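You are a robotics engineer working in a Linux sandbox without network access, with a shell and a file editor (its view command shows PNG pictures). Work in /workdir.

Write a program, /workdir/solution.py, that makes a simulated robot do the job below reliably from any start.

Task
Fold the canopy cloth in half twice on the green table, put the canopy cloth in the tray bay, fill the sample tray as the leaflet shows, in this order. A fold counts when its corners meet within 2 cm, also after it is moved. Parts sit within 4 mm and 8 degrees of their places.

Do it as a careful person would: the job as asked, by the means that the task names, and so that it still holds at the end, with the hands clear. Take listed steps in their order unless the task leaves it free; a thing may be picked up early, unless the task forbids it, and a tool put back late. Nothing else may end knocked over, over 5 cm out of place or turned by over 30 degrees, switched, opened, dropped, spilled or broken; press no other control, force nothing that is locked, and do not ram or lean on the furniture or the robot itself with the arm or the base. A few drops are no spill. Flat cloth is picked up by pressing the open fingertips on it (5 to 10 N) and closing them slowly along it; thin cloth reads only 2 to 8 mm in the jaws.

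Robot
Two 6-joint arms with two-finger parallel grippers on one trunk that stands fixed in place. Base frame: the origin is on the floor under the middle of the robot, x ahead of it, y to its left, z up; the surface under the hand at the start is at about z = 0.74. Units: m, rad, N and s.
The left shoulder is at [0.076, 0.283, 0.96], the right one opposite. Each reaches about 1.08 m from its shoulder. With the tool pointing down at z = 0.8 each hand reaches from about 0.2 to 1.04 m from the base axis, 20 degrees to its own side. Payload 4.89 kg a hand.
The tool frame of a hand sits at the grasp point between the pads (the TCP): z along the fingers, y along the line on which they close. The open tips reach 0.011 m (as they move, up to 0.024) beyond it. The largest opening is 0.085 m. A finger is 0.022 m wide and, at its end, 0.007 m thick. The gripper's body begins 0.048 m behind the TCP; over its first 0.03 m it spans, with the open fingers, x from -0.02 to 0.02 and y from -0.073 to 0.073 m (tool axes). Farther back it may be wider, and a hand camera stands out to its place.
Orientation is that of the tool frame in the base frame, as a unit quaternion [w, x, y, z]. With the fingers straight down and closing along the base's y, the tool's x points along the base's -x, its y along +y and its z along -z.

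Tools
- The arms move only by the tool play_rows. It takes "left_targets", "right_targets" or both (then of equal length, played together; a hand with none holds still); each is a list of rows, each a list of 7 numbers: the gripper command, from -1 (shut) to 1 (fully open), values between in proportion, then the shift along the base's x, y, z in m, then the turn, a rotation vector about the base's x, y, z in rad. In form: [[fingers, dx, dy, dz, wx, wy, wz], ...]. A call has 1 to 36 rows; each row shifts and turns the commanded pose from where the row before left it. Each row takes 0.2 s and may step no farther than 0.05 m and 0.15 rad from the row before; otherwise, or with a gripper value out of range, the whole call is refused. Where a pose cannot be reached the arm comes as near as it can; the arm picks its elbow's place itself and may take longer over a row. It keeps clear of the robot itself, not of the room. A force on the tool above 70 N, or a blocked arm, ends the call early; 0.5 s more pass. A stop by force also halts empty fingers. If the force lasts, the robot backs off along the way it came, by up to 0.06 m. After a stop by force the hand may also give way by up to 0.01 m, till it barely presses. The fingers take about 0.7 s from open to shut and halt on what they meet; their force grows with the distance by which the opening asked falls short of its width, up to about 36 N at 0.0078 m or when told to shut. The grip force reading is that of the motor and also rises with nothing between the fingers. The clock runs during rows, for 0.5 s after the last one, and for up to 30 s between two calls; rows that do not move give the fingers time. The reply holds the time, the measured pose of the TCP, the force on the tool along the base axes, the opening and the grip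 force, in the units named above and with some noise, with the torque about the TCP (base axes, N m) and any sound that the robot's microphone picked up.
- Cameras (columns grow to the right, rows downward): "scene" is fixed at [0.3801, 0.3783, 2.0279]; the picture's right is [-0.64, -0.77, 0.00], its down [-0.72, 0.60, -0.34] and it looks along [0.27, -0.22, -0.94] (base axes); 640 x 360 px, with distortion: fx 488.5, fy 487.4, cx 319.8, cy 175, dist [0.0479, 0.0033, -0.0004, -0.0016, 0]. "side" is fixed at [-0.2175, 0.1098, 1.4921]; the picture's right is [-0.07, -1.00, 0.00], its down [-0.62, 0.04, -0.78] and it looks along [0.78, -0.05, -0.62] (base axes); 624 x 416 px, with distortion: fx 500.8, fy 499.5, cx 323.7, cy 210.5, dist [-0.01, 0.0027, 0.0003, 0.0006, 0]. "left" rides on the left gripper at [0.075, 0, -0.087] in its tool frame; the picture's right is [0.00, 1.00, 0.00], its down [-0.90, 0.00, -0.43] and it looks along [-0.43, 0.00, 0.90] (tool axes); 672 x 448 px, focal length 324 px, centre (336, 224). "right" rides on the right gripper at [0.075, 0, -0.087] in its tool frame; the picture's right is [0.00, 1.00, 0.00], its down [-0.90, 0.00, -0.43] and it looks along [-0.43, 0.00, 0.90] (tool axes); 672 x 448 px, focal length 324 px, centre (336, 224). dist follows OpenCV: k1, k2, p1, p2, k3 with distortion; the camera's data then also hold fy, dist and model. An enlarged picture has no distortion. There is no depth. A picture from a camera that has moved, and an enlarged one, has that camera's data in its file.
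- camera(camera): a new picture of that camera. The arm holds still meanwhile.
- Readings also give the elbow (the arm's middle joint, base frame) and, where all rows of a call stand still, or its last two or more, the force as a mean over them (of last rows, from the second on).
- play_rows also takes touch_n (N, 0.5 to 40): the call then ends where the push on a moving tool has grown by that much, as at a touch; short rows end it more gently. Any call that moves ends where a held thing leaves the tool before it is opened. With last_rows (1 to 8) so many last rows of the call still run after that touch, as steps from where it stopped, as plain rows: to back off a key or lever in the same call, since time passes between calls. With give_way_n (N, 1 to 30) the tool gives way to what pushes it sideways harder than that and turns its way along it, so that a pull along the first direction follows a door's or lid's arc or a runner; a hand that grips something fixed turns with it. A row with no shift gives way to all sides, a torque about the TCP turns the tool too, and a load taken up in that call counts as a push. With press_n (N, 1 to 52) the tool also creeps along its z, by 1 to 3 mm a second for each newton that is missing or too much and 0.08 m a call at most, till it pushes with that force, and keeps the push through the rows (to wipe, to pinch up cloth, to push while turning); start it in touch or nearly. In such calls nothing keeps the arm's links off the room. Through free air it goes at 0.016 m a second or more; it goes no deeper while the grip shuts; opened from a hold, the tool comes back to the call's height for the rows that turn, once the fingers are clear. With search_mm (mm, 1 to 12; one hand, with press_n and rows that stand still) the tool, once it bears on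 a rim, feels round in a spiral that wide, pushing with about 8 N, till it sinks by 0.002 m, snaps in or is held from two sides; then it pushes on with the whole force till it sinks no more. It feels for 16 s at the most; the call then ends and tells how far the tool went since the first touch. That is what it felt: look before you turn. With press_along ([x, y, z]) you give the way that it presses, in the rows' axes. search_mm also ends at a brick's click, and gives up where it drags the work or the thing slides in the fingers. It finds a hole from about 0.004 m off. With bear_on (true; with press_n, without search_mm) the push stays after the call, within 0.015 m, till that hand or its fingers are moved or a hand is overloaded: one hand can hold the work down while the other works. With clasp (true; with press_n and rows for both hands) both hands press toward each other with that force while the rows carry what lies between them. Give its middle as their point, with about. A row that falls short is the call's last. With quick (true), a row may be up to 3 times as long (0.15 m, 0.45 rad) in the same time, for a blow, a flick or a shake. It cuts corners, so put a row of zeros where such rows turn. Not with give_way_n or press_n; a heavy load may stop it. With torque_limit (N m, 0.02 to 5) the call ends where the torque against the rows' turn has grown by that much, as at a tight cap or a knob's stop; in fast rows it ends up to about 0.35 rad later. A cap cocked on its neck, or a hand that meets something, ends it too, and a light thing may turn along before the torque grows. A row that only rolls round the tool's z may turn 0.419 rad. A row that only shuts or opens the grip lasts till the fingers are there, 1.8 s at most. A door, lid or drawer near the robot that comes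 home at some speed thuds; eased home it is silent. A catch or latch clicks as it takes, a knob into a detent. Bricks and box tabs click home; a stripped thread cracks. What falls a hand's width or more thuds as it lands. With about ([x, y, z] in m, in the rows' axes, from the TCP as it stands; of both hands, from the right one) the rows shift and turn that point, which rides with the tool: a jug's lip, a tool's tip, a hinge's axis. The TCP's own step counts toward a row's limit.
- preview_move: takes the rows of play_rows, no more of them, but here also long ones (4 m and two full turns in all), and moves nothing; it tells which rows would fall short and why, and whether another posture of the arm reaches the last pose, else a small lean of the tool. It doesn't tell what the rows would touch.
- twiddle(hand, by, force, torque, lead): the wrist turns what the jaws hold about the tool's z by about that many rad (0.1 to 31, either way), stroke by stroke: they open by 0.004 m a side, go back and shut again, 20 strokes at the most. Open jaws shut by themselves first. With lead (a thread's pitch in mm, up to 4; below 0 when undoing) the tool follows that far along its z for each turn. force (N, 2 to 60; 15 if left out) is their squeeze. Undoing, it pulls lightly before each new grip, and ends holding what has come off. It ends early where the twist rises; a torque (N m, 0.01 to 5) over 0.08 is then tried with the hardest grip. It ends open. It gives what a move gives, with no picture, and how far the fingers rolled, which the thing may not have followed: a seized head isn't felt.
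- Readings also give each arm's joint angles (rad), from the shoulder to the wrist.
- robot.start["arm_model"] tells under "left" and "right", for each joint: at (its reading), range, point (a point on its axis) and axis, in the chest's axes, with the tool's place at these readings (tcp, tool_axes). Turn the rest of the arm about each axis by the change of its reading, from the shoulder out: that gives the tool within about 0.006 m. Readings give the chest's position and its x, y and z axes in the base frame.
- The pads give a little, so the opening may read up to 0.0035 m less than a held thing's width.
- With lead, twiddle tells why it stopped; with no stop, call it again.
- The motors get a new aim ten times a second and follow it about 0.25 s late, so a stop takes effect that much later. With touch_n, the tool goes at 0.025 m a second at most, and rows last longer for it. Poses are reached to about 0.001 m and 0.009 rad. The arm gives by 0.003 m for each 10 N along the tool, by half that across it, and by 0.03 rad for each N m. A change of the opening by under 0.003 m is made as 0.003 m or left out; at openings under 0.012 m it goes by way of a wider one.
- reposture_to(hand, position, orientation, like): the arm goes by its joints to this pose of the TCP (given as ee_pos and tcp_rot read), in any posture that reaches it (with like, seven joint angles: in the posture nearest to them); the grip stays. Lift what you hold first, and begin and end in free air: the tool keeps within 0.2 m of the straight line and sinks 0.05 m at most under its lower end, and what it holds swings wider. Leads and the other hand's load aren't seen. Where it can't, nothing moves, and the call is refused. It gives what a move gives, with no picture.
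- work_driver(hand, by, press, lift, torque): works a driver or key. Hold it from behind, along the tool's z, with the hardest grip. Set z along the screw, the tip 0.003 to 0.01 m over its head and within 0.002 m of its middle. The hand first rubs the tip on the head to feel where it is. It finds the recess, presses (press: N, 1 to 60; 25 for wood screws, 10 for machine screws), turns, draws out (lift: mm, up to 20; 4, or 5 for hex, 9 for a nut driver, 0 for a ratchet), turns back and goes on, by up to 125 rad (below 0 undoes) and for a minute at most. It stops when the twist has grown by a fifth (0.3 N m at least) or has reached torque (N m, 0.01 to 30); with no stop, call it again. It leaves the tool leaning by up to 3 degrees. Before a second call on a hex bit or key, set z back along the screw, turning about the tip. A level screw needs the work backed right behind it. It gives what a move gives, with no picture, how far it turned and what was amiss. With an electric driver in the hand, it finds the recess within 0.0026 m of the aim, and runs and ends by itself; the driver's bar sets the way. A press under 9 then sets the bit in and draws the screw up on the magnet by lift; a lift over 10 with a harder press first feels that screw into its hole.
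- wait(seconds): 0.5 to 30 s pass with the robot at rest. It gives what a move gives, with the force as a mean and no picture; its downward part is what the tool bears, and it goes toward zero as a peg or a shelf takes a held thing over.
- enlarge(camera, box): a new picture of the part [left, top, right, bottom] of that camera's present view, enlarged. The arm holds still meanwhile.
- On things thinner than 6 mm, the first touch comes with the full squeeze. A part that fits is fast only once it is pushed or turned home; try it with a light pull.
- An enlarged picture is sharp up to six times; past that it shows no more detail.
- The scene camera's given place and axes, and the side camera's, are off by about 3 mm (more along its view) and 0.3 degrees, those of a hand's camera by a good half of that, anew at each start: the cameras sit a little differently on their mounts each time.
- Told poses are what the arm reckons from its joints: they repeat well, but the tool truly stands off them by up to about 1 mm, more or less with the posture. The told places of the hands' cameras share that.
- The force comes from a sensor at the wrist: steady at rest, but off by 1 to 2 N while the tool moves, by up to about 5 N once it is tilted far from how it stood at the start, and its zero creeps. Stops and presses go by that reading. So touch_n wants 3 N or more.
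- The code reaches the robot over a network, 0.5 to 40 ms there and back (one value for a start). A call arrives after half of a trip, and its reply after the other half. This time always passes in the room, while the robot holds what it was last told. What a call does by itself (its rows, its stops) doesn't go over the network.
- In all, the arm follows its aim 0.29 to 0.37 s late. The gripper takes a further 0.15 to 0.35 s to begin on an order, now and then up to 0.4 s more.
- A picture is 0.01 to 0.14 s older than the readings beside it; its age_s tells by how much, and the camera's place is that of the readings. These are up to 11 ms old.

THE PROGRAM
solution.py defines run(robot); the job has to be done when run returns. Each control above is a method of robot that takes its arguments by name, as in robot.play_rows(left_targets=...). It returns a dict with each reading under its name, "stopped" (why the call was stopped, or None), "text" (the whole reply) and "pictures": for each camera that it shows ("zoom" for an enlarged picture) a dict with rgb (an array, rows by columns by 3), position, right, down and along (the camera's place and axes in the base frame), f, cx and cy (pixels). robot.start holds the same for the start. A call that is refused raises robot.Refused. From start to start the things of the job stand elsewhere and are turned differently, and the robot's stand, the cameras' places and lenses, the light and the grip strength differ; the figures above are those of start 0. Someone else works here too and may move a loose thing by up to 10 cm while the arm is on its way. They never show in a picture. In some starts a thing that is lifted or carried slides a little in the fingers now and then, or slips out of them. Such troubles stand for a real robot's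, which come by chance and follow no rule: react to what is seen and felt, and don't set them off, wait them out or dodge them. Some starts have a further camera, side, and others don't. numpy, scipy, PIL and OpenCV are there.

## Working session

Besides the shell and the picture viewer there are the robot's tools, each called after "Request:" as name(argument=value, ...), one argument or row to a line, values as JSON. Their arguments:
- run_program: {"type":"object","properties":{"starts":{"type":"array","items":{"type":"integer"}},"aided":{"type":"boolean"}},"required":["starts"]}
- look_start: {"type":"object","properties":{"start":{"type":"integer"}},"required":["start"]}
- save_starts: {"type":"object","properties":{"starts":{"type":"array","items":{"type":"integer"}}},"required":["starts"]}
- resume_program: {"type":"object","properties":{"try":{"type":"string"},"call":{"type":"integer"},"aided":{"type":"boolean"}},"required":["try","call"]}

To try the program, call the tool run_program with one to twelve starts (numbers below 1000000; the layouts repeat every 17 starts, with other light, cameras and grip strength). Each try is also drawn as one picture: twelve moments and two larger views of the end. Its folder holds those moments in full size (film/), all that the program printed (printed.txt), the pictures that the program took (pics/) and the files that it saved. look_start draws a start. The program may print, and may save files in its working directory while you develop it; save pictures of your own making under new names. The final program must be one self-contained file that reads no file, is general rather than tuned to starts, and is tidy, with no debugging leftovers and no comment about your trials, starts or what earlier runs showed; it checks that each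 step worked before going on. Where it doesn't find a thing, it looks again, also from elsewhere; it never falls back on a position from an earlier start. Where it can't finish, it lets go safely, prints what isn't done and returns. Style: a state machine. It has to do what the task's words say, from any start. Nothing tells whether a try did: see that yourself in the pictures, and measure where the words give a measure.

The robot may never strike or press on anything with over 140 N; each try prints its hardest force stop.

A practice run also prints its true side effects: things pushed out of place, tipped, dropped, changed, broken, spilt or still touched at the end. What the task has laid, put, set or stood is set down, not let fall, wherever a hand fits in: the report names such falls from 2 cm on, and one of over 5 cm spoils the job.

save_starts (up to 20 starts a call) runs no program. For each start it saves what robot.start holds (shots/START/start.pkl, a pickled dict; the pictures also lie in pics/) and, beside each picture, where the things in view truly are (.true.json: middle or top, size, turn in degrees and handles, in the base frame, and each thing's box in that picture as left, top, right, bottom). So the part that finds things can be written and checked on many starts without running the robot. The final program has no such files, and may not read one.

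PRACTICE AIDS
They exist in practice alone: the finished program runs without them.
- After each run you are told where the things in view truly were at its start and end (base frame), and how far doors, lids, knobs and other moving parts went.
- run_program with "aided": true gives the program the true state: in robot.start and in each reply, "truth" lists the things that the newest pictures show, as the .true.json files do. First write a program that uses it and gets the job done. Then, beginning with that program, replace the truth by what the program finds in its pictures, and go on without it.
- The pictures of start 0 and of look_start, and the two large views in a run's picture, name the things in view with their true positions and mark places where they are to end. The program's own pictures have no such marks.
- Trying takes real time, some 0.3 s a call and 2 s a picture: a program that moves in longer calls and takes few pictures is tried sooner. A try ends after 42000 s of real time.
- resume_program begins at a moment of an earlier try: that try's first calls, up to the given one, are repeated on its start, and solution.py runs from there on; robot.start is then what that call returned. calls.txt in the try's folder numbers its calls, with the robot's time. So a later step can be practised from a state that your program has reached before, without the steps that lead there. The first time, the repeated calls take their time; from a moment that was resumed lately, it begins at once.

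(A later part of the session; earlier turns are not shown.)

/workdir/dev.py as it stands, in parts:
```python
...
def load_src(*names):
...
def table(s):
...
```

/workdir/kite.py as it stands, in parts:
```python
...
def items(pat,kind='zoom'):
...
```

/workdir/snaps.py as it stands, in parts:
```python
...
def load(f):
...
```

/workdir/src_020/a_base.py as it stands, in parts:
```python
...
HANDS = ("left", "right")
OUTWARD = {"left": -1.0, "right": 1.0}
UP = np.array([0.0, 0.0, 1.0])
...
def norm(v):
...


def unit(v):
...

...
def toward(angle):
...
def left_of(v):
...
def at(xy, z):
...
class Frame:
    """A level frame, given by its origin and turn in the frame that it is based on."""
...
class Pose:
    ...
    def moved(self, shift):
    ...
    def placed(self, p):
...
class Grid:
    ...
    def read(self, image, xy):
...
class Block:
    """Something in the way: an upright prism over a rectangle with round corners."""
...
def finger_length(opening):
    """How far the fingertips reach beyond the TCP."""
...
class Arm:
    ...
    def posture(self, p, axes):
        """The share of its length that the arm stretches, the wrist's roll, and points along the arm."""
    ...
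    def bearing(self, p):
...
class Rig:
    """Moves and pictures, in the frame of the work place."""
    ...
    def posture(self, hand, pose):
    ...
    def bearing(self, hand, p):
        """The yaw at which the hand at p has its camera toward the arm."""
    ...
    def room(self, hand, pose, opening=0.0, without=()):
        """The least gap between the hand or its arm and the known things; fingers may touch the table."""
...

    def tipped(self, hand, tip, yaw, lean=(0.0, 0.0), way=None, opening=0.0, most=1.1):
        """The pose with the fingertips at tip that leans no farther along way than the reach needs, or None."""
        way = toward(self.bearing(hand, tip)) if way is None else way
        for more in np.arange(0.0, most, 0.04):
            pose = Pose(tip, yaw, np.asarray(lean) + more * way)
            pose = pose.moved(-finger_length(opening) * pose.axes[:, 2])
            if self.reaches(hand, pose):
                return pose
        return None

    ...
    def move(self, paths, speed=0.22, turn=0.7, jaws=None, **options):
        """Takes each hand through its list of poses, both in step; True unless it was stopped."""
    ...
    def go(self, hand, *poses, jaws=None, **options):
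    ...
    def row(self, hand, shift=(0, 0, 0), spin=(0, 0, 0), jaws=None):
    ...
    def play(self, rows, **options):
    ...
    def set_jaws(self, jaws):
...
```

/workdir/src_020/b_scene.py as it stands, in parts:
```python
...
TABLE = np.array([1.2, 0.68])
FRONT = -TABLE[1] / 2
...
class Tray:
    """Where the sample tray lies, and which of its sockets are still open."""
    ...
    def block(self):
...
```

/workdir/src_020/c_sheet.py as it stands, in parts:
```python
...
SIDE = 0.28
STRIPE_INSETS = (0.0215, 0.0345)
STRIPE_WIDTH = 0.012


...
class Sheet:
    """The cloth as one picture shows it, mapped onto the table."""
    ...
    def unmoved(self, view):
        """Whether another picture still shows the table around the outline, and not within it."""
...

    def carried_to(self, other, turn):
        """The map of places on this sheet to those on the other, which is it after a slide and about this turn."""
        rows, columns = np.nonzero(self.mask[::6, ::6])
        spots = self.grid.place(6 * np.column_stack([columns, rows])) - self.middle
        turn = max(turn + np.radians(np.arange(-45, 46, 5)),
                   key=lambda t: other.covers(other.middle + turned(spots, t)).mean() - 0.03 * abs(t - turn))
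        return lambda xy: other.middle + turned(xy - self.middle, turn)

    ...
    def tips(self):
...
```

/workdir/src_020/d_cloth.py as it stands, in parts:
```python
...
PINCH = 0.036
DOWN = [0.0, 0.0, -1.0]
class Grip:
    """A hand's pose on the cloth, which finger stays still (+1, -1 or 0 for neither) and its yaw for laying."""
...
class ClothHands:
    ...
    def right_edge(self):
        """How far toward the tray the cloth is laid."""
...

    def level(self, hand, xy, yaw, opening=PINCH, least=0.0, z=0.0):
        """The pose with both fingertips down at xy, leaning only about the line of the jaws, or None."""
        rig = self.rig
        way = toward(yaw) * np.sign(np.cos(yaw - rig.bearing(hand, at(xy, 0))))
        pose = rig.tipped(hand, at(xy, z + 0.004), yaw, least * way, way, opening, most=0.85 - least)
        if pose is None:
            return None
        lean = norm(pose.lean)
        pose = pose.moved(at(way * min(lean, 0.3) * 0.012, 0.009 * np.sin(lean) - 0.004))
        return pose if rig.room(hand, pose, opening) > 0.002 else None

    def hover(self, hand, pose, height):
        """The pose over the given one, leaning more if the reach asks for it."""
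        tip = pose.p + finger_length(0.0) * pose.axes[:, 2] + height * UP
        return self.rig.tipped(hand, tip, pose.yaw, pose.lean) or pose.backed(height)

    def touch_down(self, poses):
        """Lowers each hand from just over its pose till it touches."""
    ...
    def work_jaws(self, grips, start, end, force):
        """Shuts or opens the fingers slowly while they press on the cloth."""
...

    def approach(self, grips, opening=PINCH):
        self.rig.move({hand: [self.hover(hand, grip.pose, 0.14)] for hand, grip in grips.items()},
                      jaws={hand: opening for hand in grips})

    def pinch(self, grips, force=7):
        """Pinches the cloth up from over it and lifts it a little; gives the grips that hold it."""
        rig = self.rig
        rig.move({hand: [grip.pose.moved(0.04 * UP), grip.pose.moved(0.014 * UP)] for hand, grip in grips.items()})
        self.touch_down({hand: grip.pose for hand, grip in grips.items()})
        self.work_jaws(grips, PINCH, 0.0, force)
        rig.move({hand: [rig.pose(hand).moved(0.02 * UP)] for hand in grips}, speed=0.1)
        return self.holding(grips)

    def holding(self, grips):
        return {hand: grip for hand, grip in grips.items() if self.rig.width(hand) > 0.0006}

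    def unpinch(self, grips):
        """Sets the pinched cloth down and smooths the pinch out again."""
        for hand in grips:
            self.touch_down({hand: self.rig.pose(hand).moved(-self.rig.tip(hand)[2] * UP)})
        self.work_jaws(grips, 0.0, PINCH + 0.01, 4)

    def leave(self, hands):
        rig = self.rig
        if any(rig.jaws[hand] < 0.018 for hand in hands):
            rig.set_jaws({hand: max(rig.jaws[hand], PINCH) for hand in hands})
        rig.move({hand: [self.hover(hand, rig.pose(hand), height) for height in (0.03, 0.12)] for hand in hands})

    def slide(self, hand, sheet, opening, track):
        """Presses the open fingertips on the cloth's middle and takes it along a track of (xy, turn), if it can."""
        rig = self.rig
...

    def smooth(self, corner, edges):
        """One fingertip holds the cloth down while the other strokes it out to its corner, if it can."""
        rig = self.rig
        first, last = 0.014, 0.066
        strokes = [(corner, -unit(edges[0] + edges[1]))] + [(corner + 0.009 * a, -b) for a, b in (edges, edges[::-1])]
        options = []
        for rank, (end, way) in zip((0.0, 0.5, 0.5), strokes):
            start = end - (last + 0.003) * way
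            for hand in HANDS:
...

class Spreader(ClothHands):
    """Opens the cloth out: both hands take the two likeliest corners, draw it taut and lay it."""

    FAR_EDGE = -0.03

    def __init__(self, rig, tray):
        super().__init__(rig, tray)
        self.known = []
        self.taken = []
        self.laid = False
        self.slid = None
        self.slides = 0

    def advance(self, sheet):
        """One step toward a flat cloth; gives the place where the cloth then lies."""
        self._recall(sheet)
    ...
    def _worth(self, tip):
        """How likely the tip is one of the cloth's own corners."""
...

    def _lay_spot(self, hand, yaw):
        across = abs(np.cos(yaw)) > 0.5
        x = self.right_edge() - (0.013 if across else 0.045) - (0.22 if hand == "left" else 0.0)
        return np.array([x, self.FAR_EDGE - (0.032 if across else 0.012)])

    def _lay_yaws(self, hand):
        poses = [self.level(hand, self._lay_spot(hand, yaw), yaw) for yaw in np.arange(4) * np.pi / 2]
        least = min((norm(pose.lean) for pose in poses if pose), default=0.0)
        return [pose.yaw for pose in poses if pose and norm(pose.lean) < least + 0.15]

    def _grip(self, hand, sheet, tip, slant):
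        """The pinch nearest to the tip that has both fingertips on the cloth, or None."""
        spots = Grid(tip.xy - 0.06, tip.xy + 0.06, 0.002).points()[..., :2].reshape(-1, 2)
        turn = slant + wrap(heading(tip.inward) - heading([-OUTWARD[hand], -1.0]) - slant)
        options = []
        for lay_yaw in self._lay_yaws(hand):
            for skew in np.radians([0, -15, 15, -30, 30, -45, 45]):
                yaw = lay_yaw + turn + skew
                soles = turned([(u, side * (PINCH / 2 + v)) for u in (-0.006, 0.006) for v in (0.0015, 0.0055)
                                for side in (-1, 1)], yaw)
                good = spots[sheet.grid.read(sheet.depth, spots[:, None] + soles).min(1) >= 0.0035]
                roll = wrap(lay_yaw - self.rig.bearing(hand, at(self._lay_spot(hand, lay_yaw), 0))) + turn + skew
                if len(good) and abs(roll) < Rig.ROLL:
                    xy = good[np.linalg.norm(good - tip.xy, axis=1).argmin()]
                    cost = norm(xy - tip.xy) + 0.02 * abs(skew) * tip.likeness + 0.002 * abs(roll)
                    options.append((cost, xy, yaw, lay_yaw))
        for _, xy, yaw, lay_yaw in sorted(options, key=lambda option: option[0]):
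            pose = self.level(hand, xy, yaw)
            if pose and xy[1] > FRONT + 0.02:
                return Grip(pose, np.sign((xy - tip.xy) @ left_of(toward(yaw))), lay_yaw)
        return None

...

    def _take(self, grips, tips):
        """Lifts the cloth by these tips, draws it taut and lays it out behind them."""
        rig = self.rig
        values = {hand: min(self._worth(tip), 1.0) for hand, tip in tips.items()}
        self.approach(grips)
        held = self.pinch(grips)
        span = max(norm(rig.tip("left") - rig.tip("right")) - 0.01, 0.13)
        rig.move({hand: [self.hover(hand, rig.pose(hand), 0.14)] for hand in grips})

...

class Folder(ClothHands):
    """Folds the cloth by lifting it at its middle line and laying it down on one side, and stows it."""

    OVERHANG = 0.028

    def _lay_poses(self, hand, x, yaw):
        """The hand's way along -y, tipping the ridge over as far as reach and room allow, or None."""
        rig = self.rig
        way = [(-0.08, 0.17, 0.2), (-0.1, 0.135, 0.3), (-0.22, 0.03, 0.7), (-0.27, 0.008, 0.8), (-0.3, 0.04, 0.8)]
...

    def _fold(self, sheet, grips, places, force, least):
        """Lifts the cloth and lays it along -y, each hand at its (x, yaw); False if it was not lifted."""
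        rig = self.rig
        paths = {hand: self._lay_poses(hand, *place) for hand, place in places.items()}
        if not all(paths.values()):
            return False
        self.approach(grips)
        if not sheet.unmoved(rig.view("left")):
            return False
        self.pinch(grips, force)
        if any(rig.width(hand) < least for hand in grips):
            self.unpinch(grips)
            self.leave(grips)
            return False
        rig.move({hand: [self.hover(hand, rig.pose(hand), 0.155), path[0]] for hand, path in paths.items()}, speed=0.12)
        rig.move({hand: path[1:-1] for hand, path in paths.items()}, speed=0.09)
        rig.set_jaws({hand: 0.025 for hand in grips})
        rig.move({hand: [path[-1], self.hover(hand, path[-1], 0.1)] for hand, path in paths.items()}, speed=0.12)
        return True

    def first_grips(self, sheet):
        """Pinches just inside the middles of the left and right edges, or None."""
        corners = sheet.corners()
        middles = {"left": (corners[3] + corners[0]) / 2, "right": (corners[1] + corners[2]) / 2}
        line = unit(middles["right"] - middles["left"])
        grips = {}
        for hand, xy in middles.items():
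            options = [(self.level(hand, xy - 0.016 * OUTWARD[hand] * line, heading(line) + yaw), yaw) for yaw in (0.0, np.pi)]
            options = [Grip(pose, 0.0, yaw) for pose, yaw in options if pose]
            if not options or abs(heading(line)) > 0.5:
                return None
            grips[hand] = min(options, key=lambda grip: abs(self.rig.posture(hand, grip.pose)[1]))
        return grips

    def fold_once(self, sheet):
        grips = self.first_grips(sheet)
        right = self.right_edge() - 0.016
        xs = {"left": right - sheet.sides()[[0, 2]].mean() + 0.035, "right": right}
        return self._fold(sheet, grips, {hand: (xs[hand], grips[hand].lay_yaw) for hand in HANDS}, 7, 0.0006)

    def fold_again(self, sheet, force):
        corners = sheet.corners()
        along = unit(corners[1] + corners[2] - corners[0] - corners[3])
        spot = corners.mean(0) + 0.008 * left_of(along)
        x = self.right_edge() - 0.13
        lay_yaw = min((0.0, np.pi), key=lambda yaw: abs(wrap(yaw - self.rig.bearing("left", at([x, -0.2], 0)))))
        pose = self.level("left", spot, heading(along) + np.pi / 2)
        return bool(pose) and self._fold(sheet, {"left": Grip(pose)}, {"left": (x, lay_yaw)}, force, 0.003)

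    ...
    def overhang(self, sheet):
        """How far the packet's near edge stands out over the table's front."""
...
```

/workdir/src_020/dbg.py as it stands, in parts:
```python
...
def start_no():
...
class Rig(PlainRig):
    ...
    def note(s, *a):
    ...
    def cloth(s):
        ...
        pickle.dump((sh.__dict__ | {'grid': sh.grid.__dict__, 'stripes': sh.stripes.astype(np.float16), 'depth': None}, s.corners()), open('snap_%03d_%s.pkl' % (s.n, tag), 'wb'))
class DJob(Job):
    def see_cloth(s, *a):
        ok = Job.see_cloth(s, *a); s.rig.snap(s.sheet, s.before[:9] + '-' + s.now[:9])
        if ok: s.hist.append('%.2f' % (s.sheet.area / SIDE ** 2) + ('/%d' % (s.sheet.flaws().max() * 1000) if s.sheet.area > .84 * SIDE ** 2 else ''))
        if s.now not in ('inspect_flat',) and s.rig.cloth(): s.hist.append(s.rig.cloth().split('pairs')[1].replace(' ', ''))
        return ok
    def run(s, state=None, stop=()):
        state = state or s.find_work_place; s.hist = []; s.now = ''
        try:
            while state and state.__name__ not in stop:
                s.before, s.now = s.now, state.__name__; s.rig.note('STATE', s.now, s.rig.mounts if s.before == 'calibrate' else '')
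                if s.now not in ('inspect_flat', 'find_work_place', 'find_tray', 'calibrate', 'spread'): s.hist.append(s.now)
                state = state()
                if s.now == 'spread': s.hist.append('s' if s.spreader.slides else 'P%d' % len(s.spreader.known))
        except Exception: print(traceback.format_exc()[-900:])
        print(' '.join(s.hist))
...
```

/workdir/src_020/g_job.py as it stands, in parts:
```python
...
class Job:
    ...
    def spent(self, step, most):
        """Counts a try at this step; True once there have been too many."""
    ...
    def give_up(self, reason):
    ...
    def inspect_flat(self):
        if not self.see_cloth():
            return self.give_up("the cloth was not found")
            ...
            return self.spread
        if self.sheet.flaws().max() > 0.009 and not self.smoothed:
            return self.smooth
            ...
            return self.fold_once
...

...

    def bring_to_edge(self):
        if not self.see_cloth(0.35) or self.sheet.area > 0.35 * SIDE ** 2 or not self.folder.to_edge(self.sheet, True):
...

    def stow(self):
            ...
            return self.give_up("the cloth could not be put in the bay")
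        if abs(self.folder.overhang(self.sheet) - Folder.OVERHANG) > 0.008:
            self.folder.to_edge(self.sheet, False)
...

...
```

```bash
cd /workdir && cp -r src src_021
python3 - <<'E'
import re
p='/workdir/src/c_sheet.py';s=open(p).read()
s=s.replace('''STRIPE_INSETS = (0.0215, 0.0345)
STRIPE_WIDTH = 0.012
''','''STRIPE_INSETS = (0.022, 0.033)
STRIPE_WIDTH = 0.012
STRIPE_PITCH = 0.056
''')
s=s.replace('''    def carried_to(self''','''    def stripe_offset(self, xy, way, band=0.01):
        """How far from xy, along way, the nearest stripe crosses."""
        steps = np.linspace(-STRIPE_PITCH, STRIPE_PITCH, 113)
        patch = xy + steps[:, None, None] * way + np.linspace(-band, band, 21)[None, :, None] * left_of(way)
        profile = self.grid.read(self.stripes, patch).mean(1) * np.hanning(len(steps))
        return float(np.angle(profile @ np.exp(2j * np.pi * steps / STRIPE_PITCH))) * STRIPE_PITCH / (2 * np.pi)

    def carried_to(self''')
open(p,'w').write(s)

p='/workdir/src/d_cloth.py';s=open(p).read()
def swap(a,b,new):
    global s
    i=s.index(a);j=s.index(b,i);s=s[:i]+new+s[j:]
swap('    def approach(self','    def holding(','''    def approach(self, grips, opening=PINCH):
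        self.rig.move({hand: [self.hover(hand, grip.pose, 0.14)] for hand, grip in grips.items()},
                      jaws={hand: opening for hand in grips})

    def come_down(self, poses):
        self.rig.move({hand: [pose.moved(0.04 * UP), pose.moved(0.014 * UP)] for hand, pose in poses.items()})
        self.touch_down(poses)

    def hold_down(self, hand):
        self.rig.play({hand: [self.rig.row(hand)] * 3}, press_n=8, press_along=DOWN, bear_on=True)

    def pinch(self, grips, force=7):
        """Pinches the cloth up from over it and lifts it a little; unless all hands hold it, they let go again."""
        rig = self.rig
        self.come_down({hand: grip.pose for hand, grip in grips.items()})
        self.work_jaws(grips, rig.jaws[next(iter(grips))], 0.0, force)
        rig.move({hand: [rig.pose(hand).moved(0.02 * UP)] for hand in grips}, speed=0.1)
        held = self.holding(grips)
        if len(held) < len(grips):
            self.unpinch(held)
            self.leave(grips)
        return len(held) == len(grips)

''')
swap('    def unpinch(self','    def leave(','''    def unpinch(self, grips):
        """Sets the pinched cloth down and smooths each pinch out again, while the other hand holds it."""
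        rig = self.rig
        for hand in grips:
            self.touch_down({hand: rig.pose(hand).moved(-rig.tip(hand)[2] * UP)})
        for hand, grip in grips.items():
            self.work_jaws({hand: grip}, 0.0, PINCH + 0.01, 4)
            outward = -grip.steady * left_of(toward(rig.pose(hand).yaw))
            if len(grips) > 1 and outward[0] * OUTWARD[hand] > 0.9:
                rig.go(hand, rig.pose(hand).moved(at(0.032 * outward, 0)), speed=0.04, press_n=3, press_along=DOWN)
                if hand == "left":
                    self.hold_down(hand)

''')
swap('    def smooth(self','class Spreader','''    def iron(self, corner, along, aside):
        """One hand holds an edge down while the other strokes it out to its corner, if they can."""
        rig = self.rig
        holder, stroker = HANDS if along @ [1.0, 0.3] < 0 else HANDS[::-1]
        poses = []
        for hand, distance in ((holder, 0.245), (stroker, 0.085), (stroker, -0.004)):
            tip = at(corner + distance * along + 0.014 * aside, 0.003)
            pose = rig.tipped(hand, tip, rig.bearing(hand, tip), (-0.2 * OUTWARD[hand], 0.0), most=0.7)
            if pose is None or rig.room(hand, pose) < 0.002:
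                return False
            poses.append(pose)
        hold, first, last = poses
        if rig.apart({holder: hold, stroker: first}) < 0.13:
            return False
        lowest = max(first, last, key=lambda pose: norm(pose.lean))
        first, last = (lowest.placed(at(pose.p, lowest.p[2])) for pose in (first, last))
        self.approach({holder: Grip(hold), stroker: Grip(first)}, 0.0)
        self.come_down({holder: hold, stroker: first})
        self.hold_down(holder)
        rig.go(stroker, last.placed(at(last.p, rig.pose(stroker).p[2])), speed=0.05, press_n=3, press_along=DOWN)
        rig.move({hand: [self.hover(hand, rig.pose(hand), height) for height in (0.03, 0.1)] for hand in HANDS})
        return True


''')
swap('    def _lay_spot(self','    def _grip(self','''    def _lay_spot(self, hand, yaw):
        """Where the hand lays its corner down when it stands at this yaw."""
        slant = abs(np.sin(yaw))
        x = self.right_edge() - np.interp(slant, [0.0, 0.7, 1.0], [0.013, 0.035, 0.07])
        y = self.FAR_EDGE - np.interp(slant, [0.0, 0.7, 1.0], [0.032, 0.028, 0.012])
        return np.array([x - 0.19 * (hand == "left"), y])

    def _lay_yaws(self, hand):
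        """Jaws along the held edge leave it smoothest; they turn from there only as the reach asks for it."""
        for yaws in self.YAWS:
            good = [yaw for yaw in np.radians(yaws) if self.level(hand, self._lay_spot(hand, yaw), yaw)]
            if good:
                return good
        return []

''')
s=s.replace('''    FAR_EDGE = -0.03

''','''    FAR_EDGE = -0.03
    YAWS = ((90, 270), (135,), (180,))

''')
s=s.replace('''        self.slides = 0

    def advance''','''        self.slides = 0
        self.misses = 0

    def advance''')
s=s.replace(".min(1) >= 0.0035]",".min(1) >= 0.0035 + 0.004 * self.misses]")
swap('    def _take(self','class Folder','''    def _carry(self, grips, span, way, **options):
        """Takes the hands, span apart, along a way of (y from where they lay the cloth, z); gives those that hold."""
        rig = self.rig
        spots = {hand: self._lay_spot(hand, grip.lay_yaw) for hand, grip in grips.items()}
        if len(grips) > 1:
            spots["left"][0] = spots["right"][0] - span
        paths = {hand: [rig.tipped(hand, at(spots[hand] + [0.0, y], z), grip.lay_yaw) or rig.pose(hand) for y, z in way]
                 for hand, grip in grips.items()}
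        if not rig.move(paths, **options):
            rig.move({hand: path[-1:] for hand, path in paths.items()}, **options)
        return self.holding(grips)

    def _take(self, grips, tips):
        """Lifts the cloth by these tips, draws it taut and lays it out behind them."""
        rig = self.rig
        values = {hand: min(self._worth(tip), 1.0) for hand, tip in tips.items()}
        self.approach(grips)
        if not self.pinch(grips):
            self.misses = (self.misses + 1) % 3
            return np.mean([tip.xy for tip in tips.values()], 0) - [0.0, 0.08]
        span = max(norm(rig.tip("left") - rig.tip("right")) - 0.01, 0.13)
        rig.move({hand: [self.hover(hand, rig.pose(hand), 0.14)] for hand in grips})
        both = len(self._carry(grips, span, [(-0.12, 0.32), (-0.22, 0.32)])) > 1
        if both:
            rig.go("left", rig.pose("left").moved([span - 0.38, 0, 0]), touch_n=4)
            span = rig.tip("right")[0] - rig.tip("left")[0] - 0.003
        short = both * float(np.interp(span, [0.26, 0.32], [0.0, 0.06]))
        if both and min(values.values()) > 0.5 and span < 0.275:
            way = [(-0.34, 0.31), (-0.335, 0.13), (-0.28, 0.06), (-0.15, 0.04)]
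        else:
            way = [(-0.26, 0.29 - short), (-0.21, 0.22 - short), (-0.06 - short, 0.06)]
        held = self._carry(grips, span, way + [(0.008 - short, 0.036), (-short, 0.018)], speed=0.14)
        spots = {hand: rig.tip(hand)[:2] + [0.03 * OUTWARD[hand], 0.02] for hand in held}
        self.unpinch(held)
        self.leave(grips)
        self.slides, self.misses, self.laid = 0, 0, bool(held)
        self.known = [(xy, 0.9 * values[hand]) for hand, xy in spots.items()]
        self.taken = list(spots.values()) or [tip.xy for tip in tips.values()]
        return np.array([self.right_edge() - 0.15, -0.16])


''')
swap('    def _fold(self','    def first_grips','''    def _fold(self, sheet, grips, places, opening, force):
        """Lifts the cloth and lays it along -y, each hand at its (x, yaw); False if it was not lifted."""
        rig = self.rig
        paths = {hand: self._lay_poses(hand, *place) for hand, place in places.items()}
        if not all(paths.values()):
            return False
        self.approach(grips, opening)
        for hand, grip in grips.items():
            view = rig.view(hand)
            if not sheet.unmoved(view):
                return False
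            grip.pose = self._centred(grip.pose, sheet, view)
        if not self.pinch(grips, force):
            return False
        rig.move({hand: [self.hover(hand, rig.pose(hand), 0.155), path[0]] for hand, path in paths.items()}, speed=0.12)
        rig.move({hand: path[1:-1] for hand, path in paths.items()}, speed=0.09)
        rig.set_jaws({hand: 0.025 for hand in grips})
        rig.move({hand: [path[-1], self.hover(hand, path[-1], 0.1)] for hand, path in paths.items()}, speed=0.12)
        return True

    def _centred(self, pose, sheet, view):
        """The pose shifted along its jaws onto the cloth's middle line, which runs just beside a stripe."""
        way, spot = left_of(toward(pose.yaw)), (pose.p + finger_length(PINCH) * pose.axes[:, 2])[:2]
        beside = np.sign(sheet.stripe_offset(sheet.corners().mean(0), way, 0.05)) * np.ptp(STRIPE_INSETS) / 2
        shift = Sheet(view, spot, 0.1, self.tray).stripe_offset(spot + beside * way, way)
        return pose.moved(at(np.clip(shift, -0.01, 0.01) * way, 0))

''')
s=s.replace("for hand in HANDS}, 7, 0.0006)","for hand in HANDS}, PINCH, 7)")
s=s.replace("def fold_again(self, sheet, force):","def fold_again(self, sheet):")
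s=s.replace('''{"left": (x, lay_yaw)}, force, 0.003)''','''{"left": (x, lay_yaw)}, 0.04, 9)''')
open(p,'w').write(s)

p='/workdir/src/a_base.py';s=open(p).read()
s=s.replace('''    def tipped(self''','''    def apart(self, poses):
        """The least distance between the middle lines of the two arms at these poses."""
        left, right = (self.posture(hand, poses[hand])[2] for hand in HANDS)
        return float(np.linalg.norm(left[:, None] - right, axis=-1).min())

    def tipped(self''')
open(p,'w').write(s)

p='/workdir/src/g_job.py';s=open(p).read()
swap('        if self.sheet.flaws().max() > 0.009','    def bring_to_edge','''        if self.sheet.flaws().max() > 0.008 and not self.smoothed:
            return self.smooth
        allowed = 0.012 + 0.0015 * self.tries["near miss"]
        if self.sheet.flaws().max() <= allowed and self.folder.first_grips(self.sheet):
            return self.fold_once
        self.tries["near miss"] += self.spreader.laid
        return self.spread

    def spread(self):
        place = None if self.spent("spread", 15) else self.spreader.advance(self.sheet)
        if place is None:
            return self.give_up("the cloth could not be spread out")
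        self.smoothed = not self.spreader.laid
        self.cloth_place = place
        return self.inspect_flat

    def smooth(self):
        corners, sides, flaws = self.sheet.corners(), self.sheet.sides(), self.sheet.flaws()
        for k in np.nonzero(flaws > 0.008)[0]:
            edges = [unit(corners[j % 4] - corners[k]) for j in (k + 1, k - 1)]
            for length, (along, aside) in zip(sides[[k, k - 1]], (edges, edges[::-1])):
                if length <= max(SIDE - 0.007, sides[[k, k - 1]].min()):
                    self.spreader.iron(corners[k], along, aside)
        self.smoothed = True
        return self.inspect_flat

    def fold_once(self):
        if self.spent("fold", 6):
            return self.give_up("the cloth could not be folded")
        self.smoothed = False
        if not self.folder.fold_once(self.sheet):
            return self.inspect_flat
        self.cloth_place = np.array([self.folder.right_edge() - 0.14, -0.21])
        return self.fold_again

    def fold_again(self):
        for _ in range(3):
            if not self.see_cloth(0.45) or self.sheet.area > 0.6 * SIDE ** 2:
                break
            if self.folder.fold_again(self.sheet):
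                self.cloth_place = np.array([self.folder.right_edge() - 0.13, -0.21])
                return self.bring_to_edge
        return self.inspect_flat

''')
s=s.replace('''        if abs(self.folder.overhang(self.sheet) - Folder.OVERHANG) > 0.008:''','''        if abs(self.folder.overhang(self.sheet) - Folder.OVERHANG) > 0.008 and not self.spent("to the edge", 2):''')
open(p,'w').write(s)

p='/workdir/src/dbg.py';s=open(p).read()
s=s.replace('class DJob(Job):','''PlainFolder = Folder
class Folder(PlainFolder):
    def _centred(s, pose, sheet, view):
        q = PlainFolder._centred(s, pose, sheet, view); s.rig.note('CENTRE', ((q.p - pose.p) * 1000).round(1), 'lean', q.lean, s.rig.cloth()); return q
    def pinch(s, grips, force):
        ok = PlainFolder.pinch(s, grips, force)
        for h in grips: s.rig.view(h)
        s.rig.note('PINCHED', s.rig.cloth()); return ok
    def _lay_poses(s, hand, x, yaw):
        r = PlainFolder._lay_poses(s, hand, x, yaw); s.rig.note('LAY', hand, r and r[3].lean); return r
if start_no() % 2: Spreader.YAWS = ((90, 270), (180,))
class DJob(Job):''')
s=s.replace("'s' if s.spreader.slides else 'P%d' % len(s.spreader.known)","'s' if s.spreader.slid else 'P%d' % len(s.spreader.known) if s.spreader.laid else 'miss'")
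s=s.replace("                if s.now == 'spread'","                if s.now in ('bring_to_edge', 'fold_again') and state == s.inspect_flat: break\n                if s.now == 'spread'")
open(p,'w').write(s)
E
./build.sh a_base.py b_scene.py c_sheet.py d_cloth.py g_job.py dbg.py && python3 fake2.py 0 5 22 4 6 2>&1 | cut -c1-250; cat > t3.py <<'E'
from dev import *
globals().update(load_src('a_base.py','b_scene.py','c_sheet.py','d_cloth.py'))
class R: pass
for n in (0,5,2,4,6):
    r=R();r.start=pickle.load(open(f'shots/{n}/start.pkl','rb'));rig=Rig(r);rig.frame=Frame(*table(n));rig.blocks['table']=Block((0,0),TABLE,0.)
    t=Tray();t.frame=Frame([.225,-.118,0],0);rig.blocks['tray']=t.block();rig.blocks["parts"] = Block((0.475, 0.0), (0.26, 0.66), 0.08);sp=Spreader(rig,t)
    print(n,[(h,[(round(np.degrees(y)),sp.level(h,sp._lay_spot(h,y),y).lean.round(2).tolist()) for y in sp._lay_yaws(h)]) for h in HANDS])
    sp.approach=lambda *a:1/0
    K=np.array([(-.2,-.31),(.08,-.31),(.08,-.03),(-.2,-.03)]);o=''
    for k in range(4):
        e=[unit(K[j%4]-K[k]) for j in (k+1,k-1)]
        for a,b in (e,e[::-1]):
            try: sp.iron(K[k],a,b);o+='-'
            except ZeroDivisionError: o+='Y'
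        o+=' '
    print(o)
E
python3 t3.py
```

```text
start 0
   unreachable spread left [-0.194 -0.046  0.03 ] (0.9871018115278173, -0.8223361520127357)
   unreachable spread left [-0.226 -0.046  0.03 ] (1.0122566145071772, -0.8451823541761376)
   unreachable spread left [-0.226 -0.046  0.03 ] (1.0122566145071772, -0.8451823541761376)
0.66 P2 0.66 s 0.99/3 fold_once fold_again 0.49 bring_to_edge 0.25 stow 0.25 inspect_bay 0.25 0.25 finish
197 s 111 calls {'leaflet 0': [-0.11, 0.1], 'tray': [0.12, -0.31]}
start 5
   unreachable spread left [-0.196 -0.045  0.031] (0.993606129915445, -0.8971601993238983)
   unreachable spread left [-0.228 -0.045  0.031] (1.0209606278516596, -0.918121827297218)
   unreachable spread left [-0.228 -0.045  0.031] (1.0209606278516596, -0.918121827297218)
0.66 P2 0.66 s 0.99/2 fold_once fold_again 0.49 bring_to_edge 0.25 stow 0.25 inspect_bay 0.25 0.25 finish
198 s 111 calls {'leaflet 0': [-0.11, 0.1], 'tray': [0.12, -0.31]}
start 22
   unreachable spread left [-0.175 -0.044  0.031] (0.9951459919553222, -0.8872641491465068)
   unreachable spread left [-0.207 -0.044  0.031] (1.0222089969171837, -0.9087243157671906)
   unreachable spread left [-0.207 -0.044  0.031] (1.0222089969171837, -0.9087243157671906)
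0.66 P2 0.66 s 0.99/2 fold_once fold_again 0.49 bring_to_edge 0.25 stow 0.25 inspect_bay 0.25 0.25 finish
197 s 111 calls {'leaflet 0': [-0.11, 0.11], 'tray': [0.12, -0.3]}
start 4
   unreachable spread right [ 0.021 -0.054  0.038] (0.9809417452583702, -0.45441178516298875)
   unreachable spread right [ 0.021 -0.054  0.029] (0.9811146299732798, -0.45441178516298825)
   unreachable spread right [ 0.003 -0.054  0.029] (0.994581027025499, -0.47074857601749015)
   unreachable spread right [ 0.003 -0.054  0.049] (0.9943723094275347, -0.47074857601749015)
0.66 P2 0.66 s 0.99/3 fold_once fold_again 0.50 bring_to_edge 0.24 stow 0.25 inspect_bay 0.25 0.25 finish
204 s 112 calls {'leaflet 0': [-0.11, 0.11], 'tray': [0.12, -0.3]}
start 6
   unreachable spread right [ 0.004 -0.059  0.029] (0.983054018828157, -0.4033765402470912)
   unreachable spread right [ 0.004 -0.059  0.049] (0.9842119637984359, -0.4033765402470912)
0.66 P2 0.66 s 0.99/2 fold_once fold_again 0.49 bring_to_edge 0.25 stow 0.25 inspect_bay 0.25 0.25 finish
205 s 112 calls {'leaflet 0': [-0.11, 0.1], 'tray': [0.12, -0.31]}
0 [('left', [(90, [0.0, 0.28]), (270, [0.0, 0.28])]), ('right', [(135, [-0.25, 0.25])])]
Y- YY YY -Y 
5 [('left', [(90, [0.0, 0.24]), (270, [0.0, 0.24])]), ('right', [(135, [-0.51, 0.51])])]
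Y- Y- -Y -Y 
2 [('left', [(90, [0.0, 0.0])]), ('right', [(90, [0.0, 0.36]), (270, [0.0, 0.36])])]
Y- YY YY -Y 
4 [('left', [(90, [0.0, 0.0])]), ('right', [(90, [0.0, 0.56]), (270, [0.0, 0.56])])]
Y- YY YY -Y 
6 [('left', [(90, [0.0, 0.0])]), ('right', [(90, [0.0, 0.24]), (270, [0.0, 0.24])])]
YY YY YY -Y 
```

```bash
cd /workdir && python3 - <<'E'
p='/workdir/src/d_cloth.py';s=open(p).read()
def swap(a,b,new):
    global s
    i=s.index(a);j=s.index(b,i);s=s[:i]+new+s[j:]
swap('    def level(self','    def hover(','''    def level(self, hand, xy, yaw, opening=PINCH, shift=0.0):
        """The pose with both fingertips down at xy, from which the hand can shift along its jaws, or None."""
        rig = self.rig
        way = toward(yaw) * np.sign(np.cos(yaw - rig.bearing(hand, at(xy, 0))))
        lean = 0.0
        for spot in (xy + shift * left_of(toward(yaw)), xy):
            pose = rig.tipped(hand, at(spot, 0.004), yaw, lean * way, way, opening, most=0.85 - lean)
            if pose is None:
                return None
            lean = norm(pose.lean)
        pose = pose.moved(at(way * min(lean, 0.3) * 0.012, 0.009 * np.sin(lean) - 0.004))
        return pose if rig.room(hand, pose, opening) > 0.002 else None

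''')
s=s.replace('''            pose = self.level(hand, xy, yaw)
            if pose and xy[1] > FRONT + 0.02:
                return Grip(pose, np.sign((xy - tip.xy) @ left_of(toward(yaw))), lay_yaw)''','''            steady = np.sign((xy - tip.xy) @ left_of(toward(yaw)))
            pose = self.level(hand, xy, yaw, shift=steady * PINCH / 2)
            if pose and xy[1] > FRONT + 0.02:
                return Grip(pose, steady, lay_yaw)''')
s=s.replace('''        paths = {hand: [rig.tipped(hand, at(spots[hand] + [0.0, y], z), grip.lay_yaw) or rig.pose(hand) for y, z in way]
                 for hand, grip in grips.items()}
''','''        paths = {}
        for hand, grip in grips.items():
            end = self.level(hand, spots[hand] + [0.0, way[-1][0]], grip.lay_yaw, shift=-grip.steady * 0.056)
            leans = [end.lean if end and z < 0.038 else (0.0, 0.0) for _, z in way]
            paths[hand] = [rig.tipped(hand, at(spots[hand] + [0.0, y], z), grip.lay_yaw, lean) or rig.pose(hand)
                           for (y, z), lean in zip(way, leans)]
''')
open(p,'w').write(s)
E
./build.sh a_base.py b_scene.py c_sheet.py d_cloth.py g_job.py dbg.py && python3 fake2.py 0 5 22 4 6 2>&1 | cut -c1-250
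```

```text
start 0
0.66 P2 0.66 s 0.99/3 fold_once fold_again 0.49 bring_to_edge 0.25 stow 0.25 inspect_bay 0.25 0.25 finish
198 s 111 calls {'leaflet 0': [-0.11, 0.1], 'tray': [0.12, -0.31]}
start 5
0.66 P2 0.66 s 0.99/2 fold_once fold_again 0.49 bring_to_edge 0.25 stow 0.25 inspect_bay 0.25 0.25 finish
198 s 111 calls {'leaflet 0': [-0.11, 0.1], 'tray': [0.12, -0.31]}
start 22
0.66 P2 0.66 s 0.99/2 fold_once fold_again 0.49 bring_to_edge 0.25 stow 0.25 inspect_bay 0.25 0.25 finish
197 s 111 calls {'leaflet 0': [-0.11, 0.11], 'tray': [0.12, -0.3]}
start 4
0.66 P2 0.66 s 0.99/3 fold_once fold_again 0.50 bring_to_edge 0.24 stow 0.25 inspect_bay 0.25 0.25 finish
205 s 112 calls {'leaflet 0': [-0.11, 0.11], 'tray': [0.12, -0.3]}
start 6
0.66 P2 0.66 s 0.99/2 fold_once fold_again 0.49 bring_to_edge 0.25 stow 0.25 inspect_bay 0.25 0.25 finish
205 s 112 calls {'leaflet 0': [-0.11, 0.1], 'tray': [0.12, -0.31]}
```

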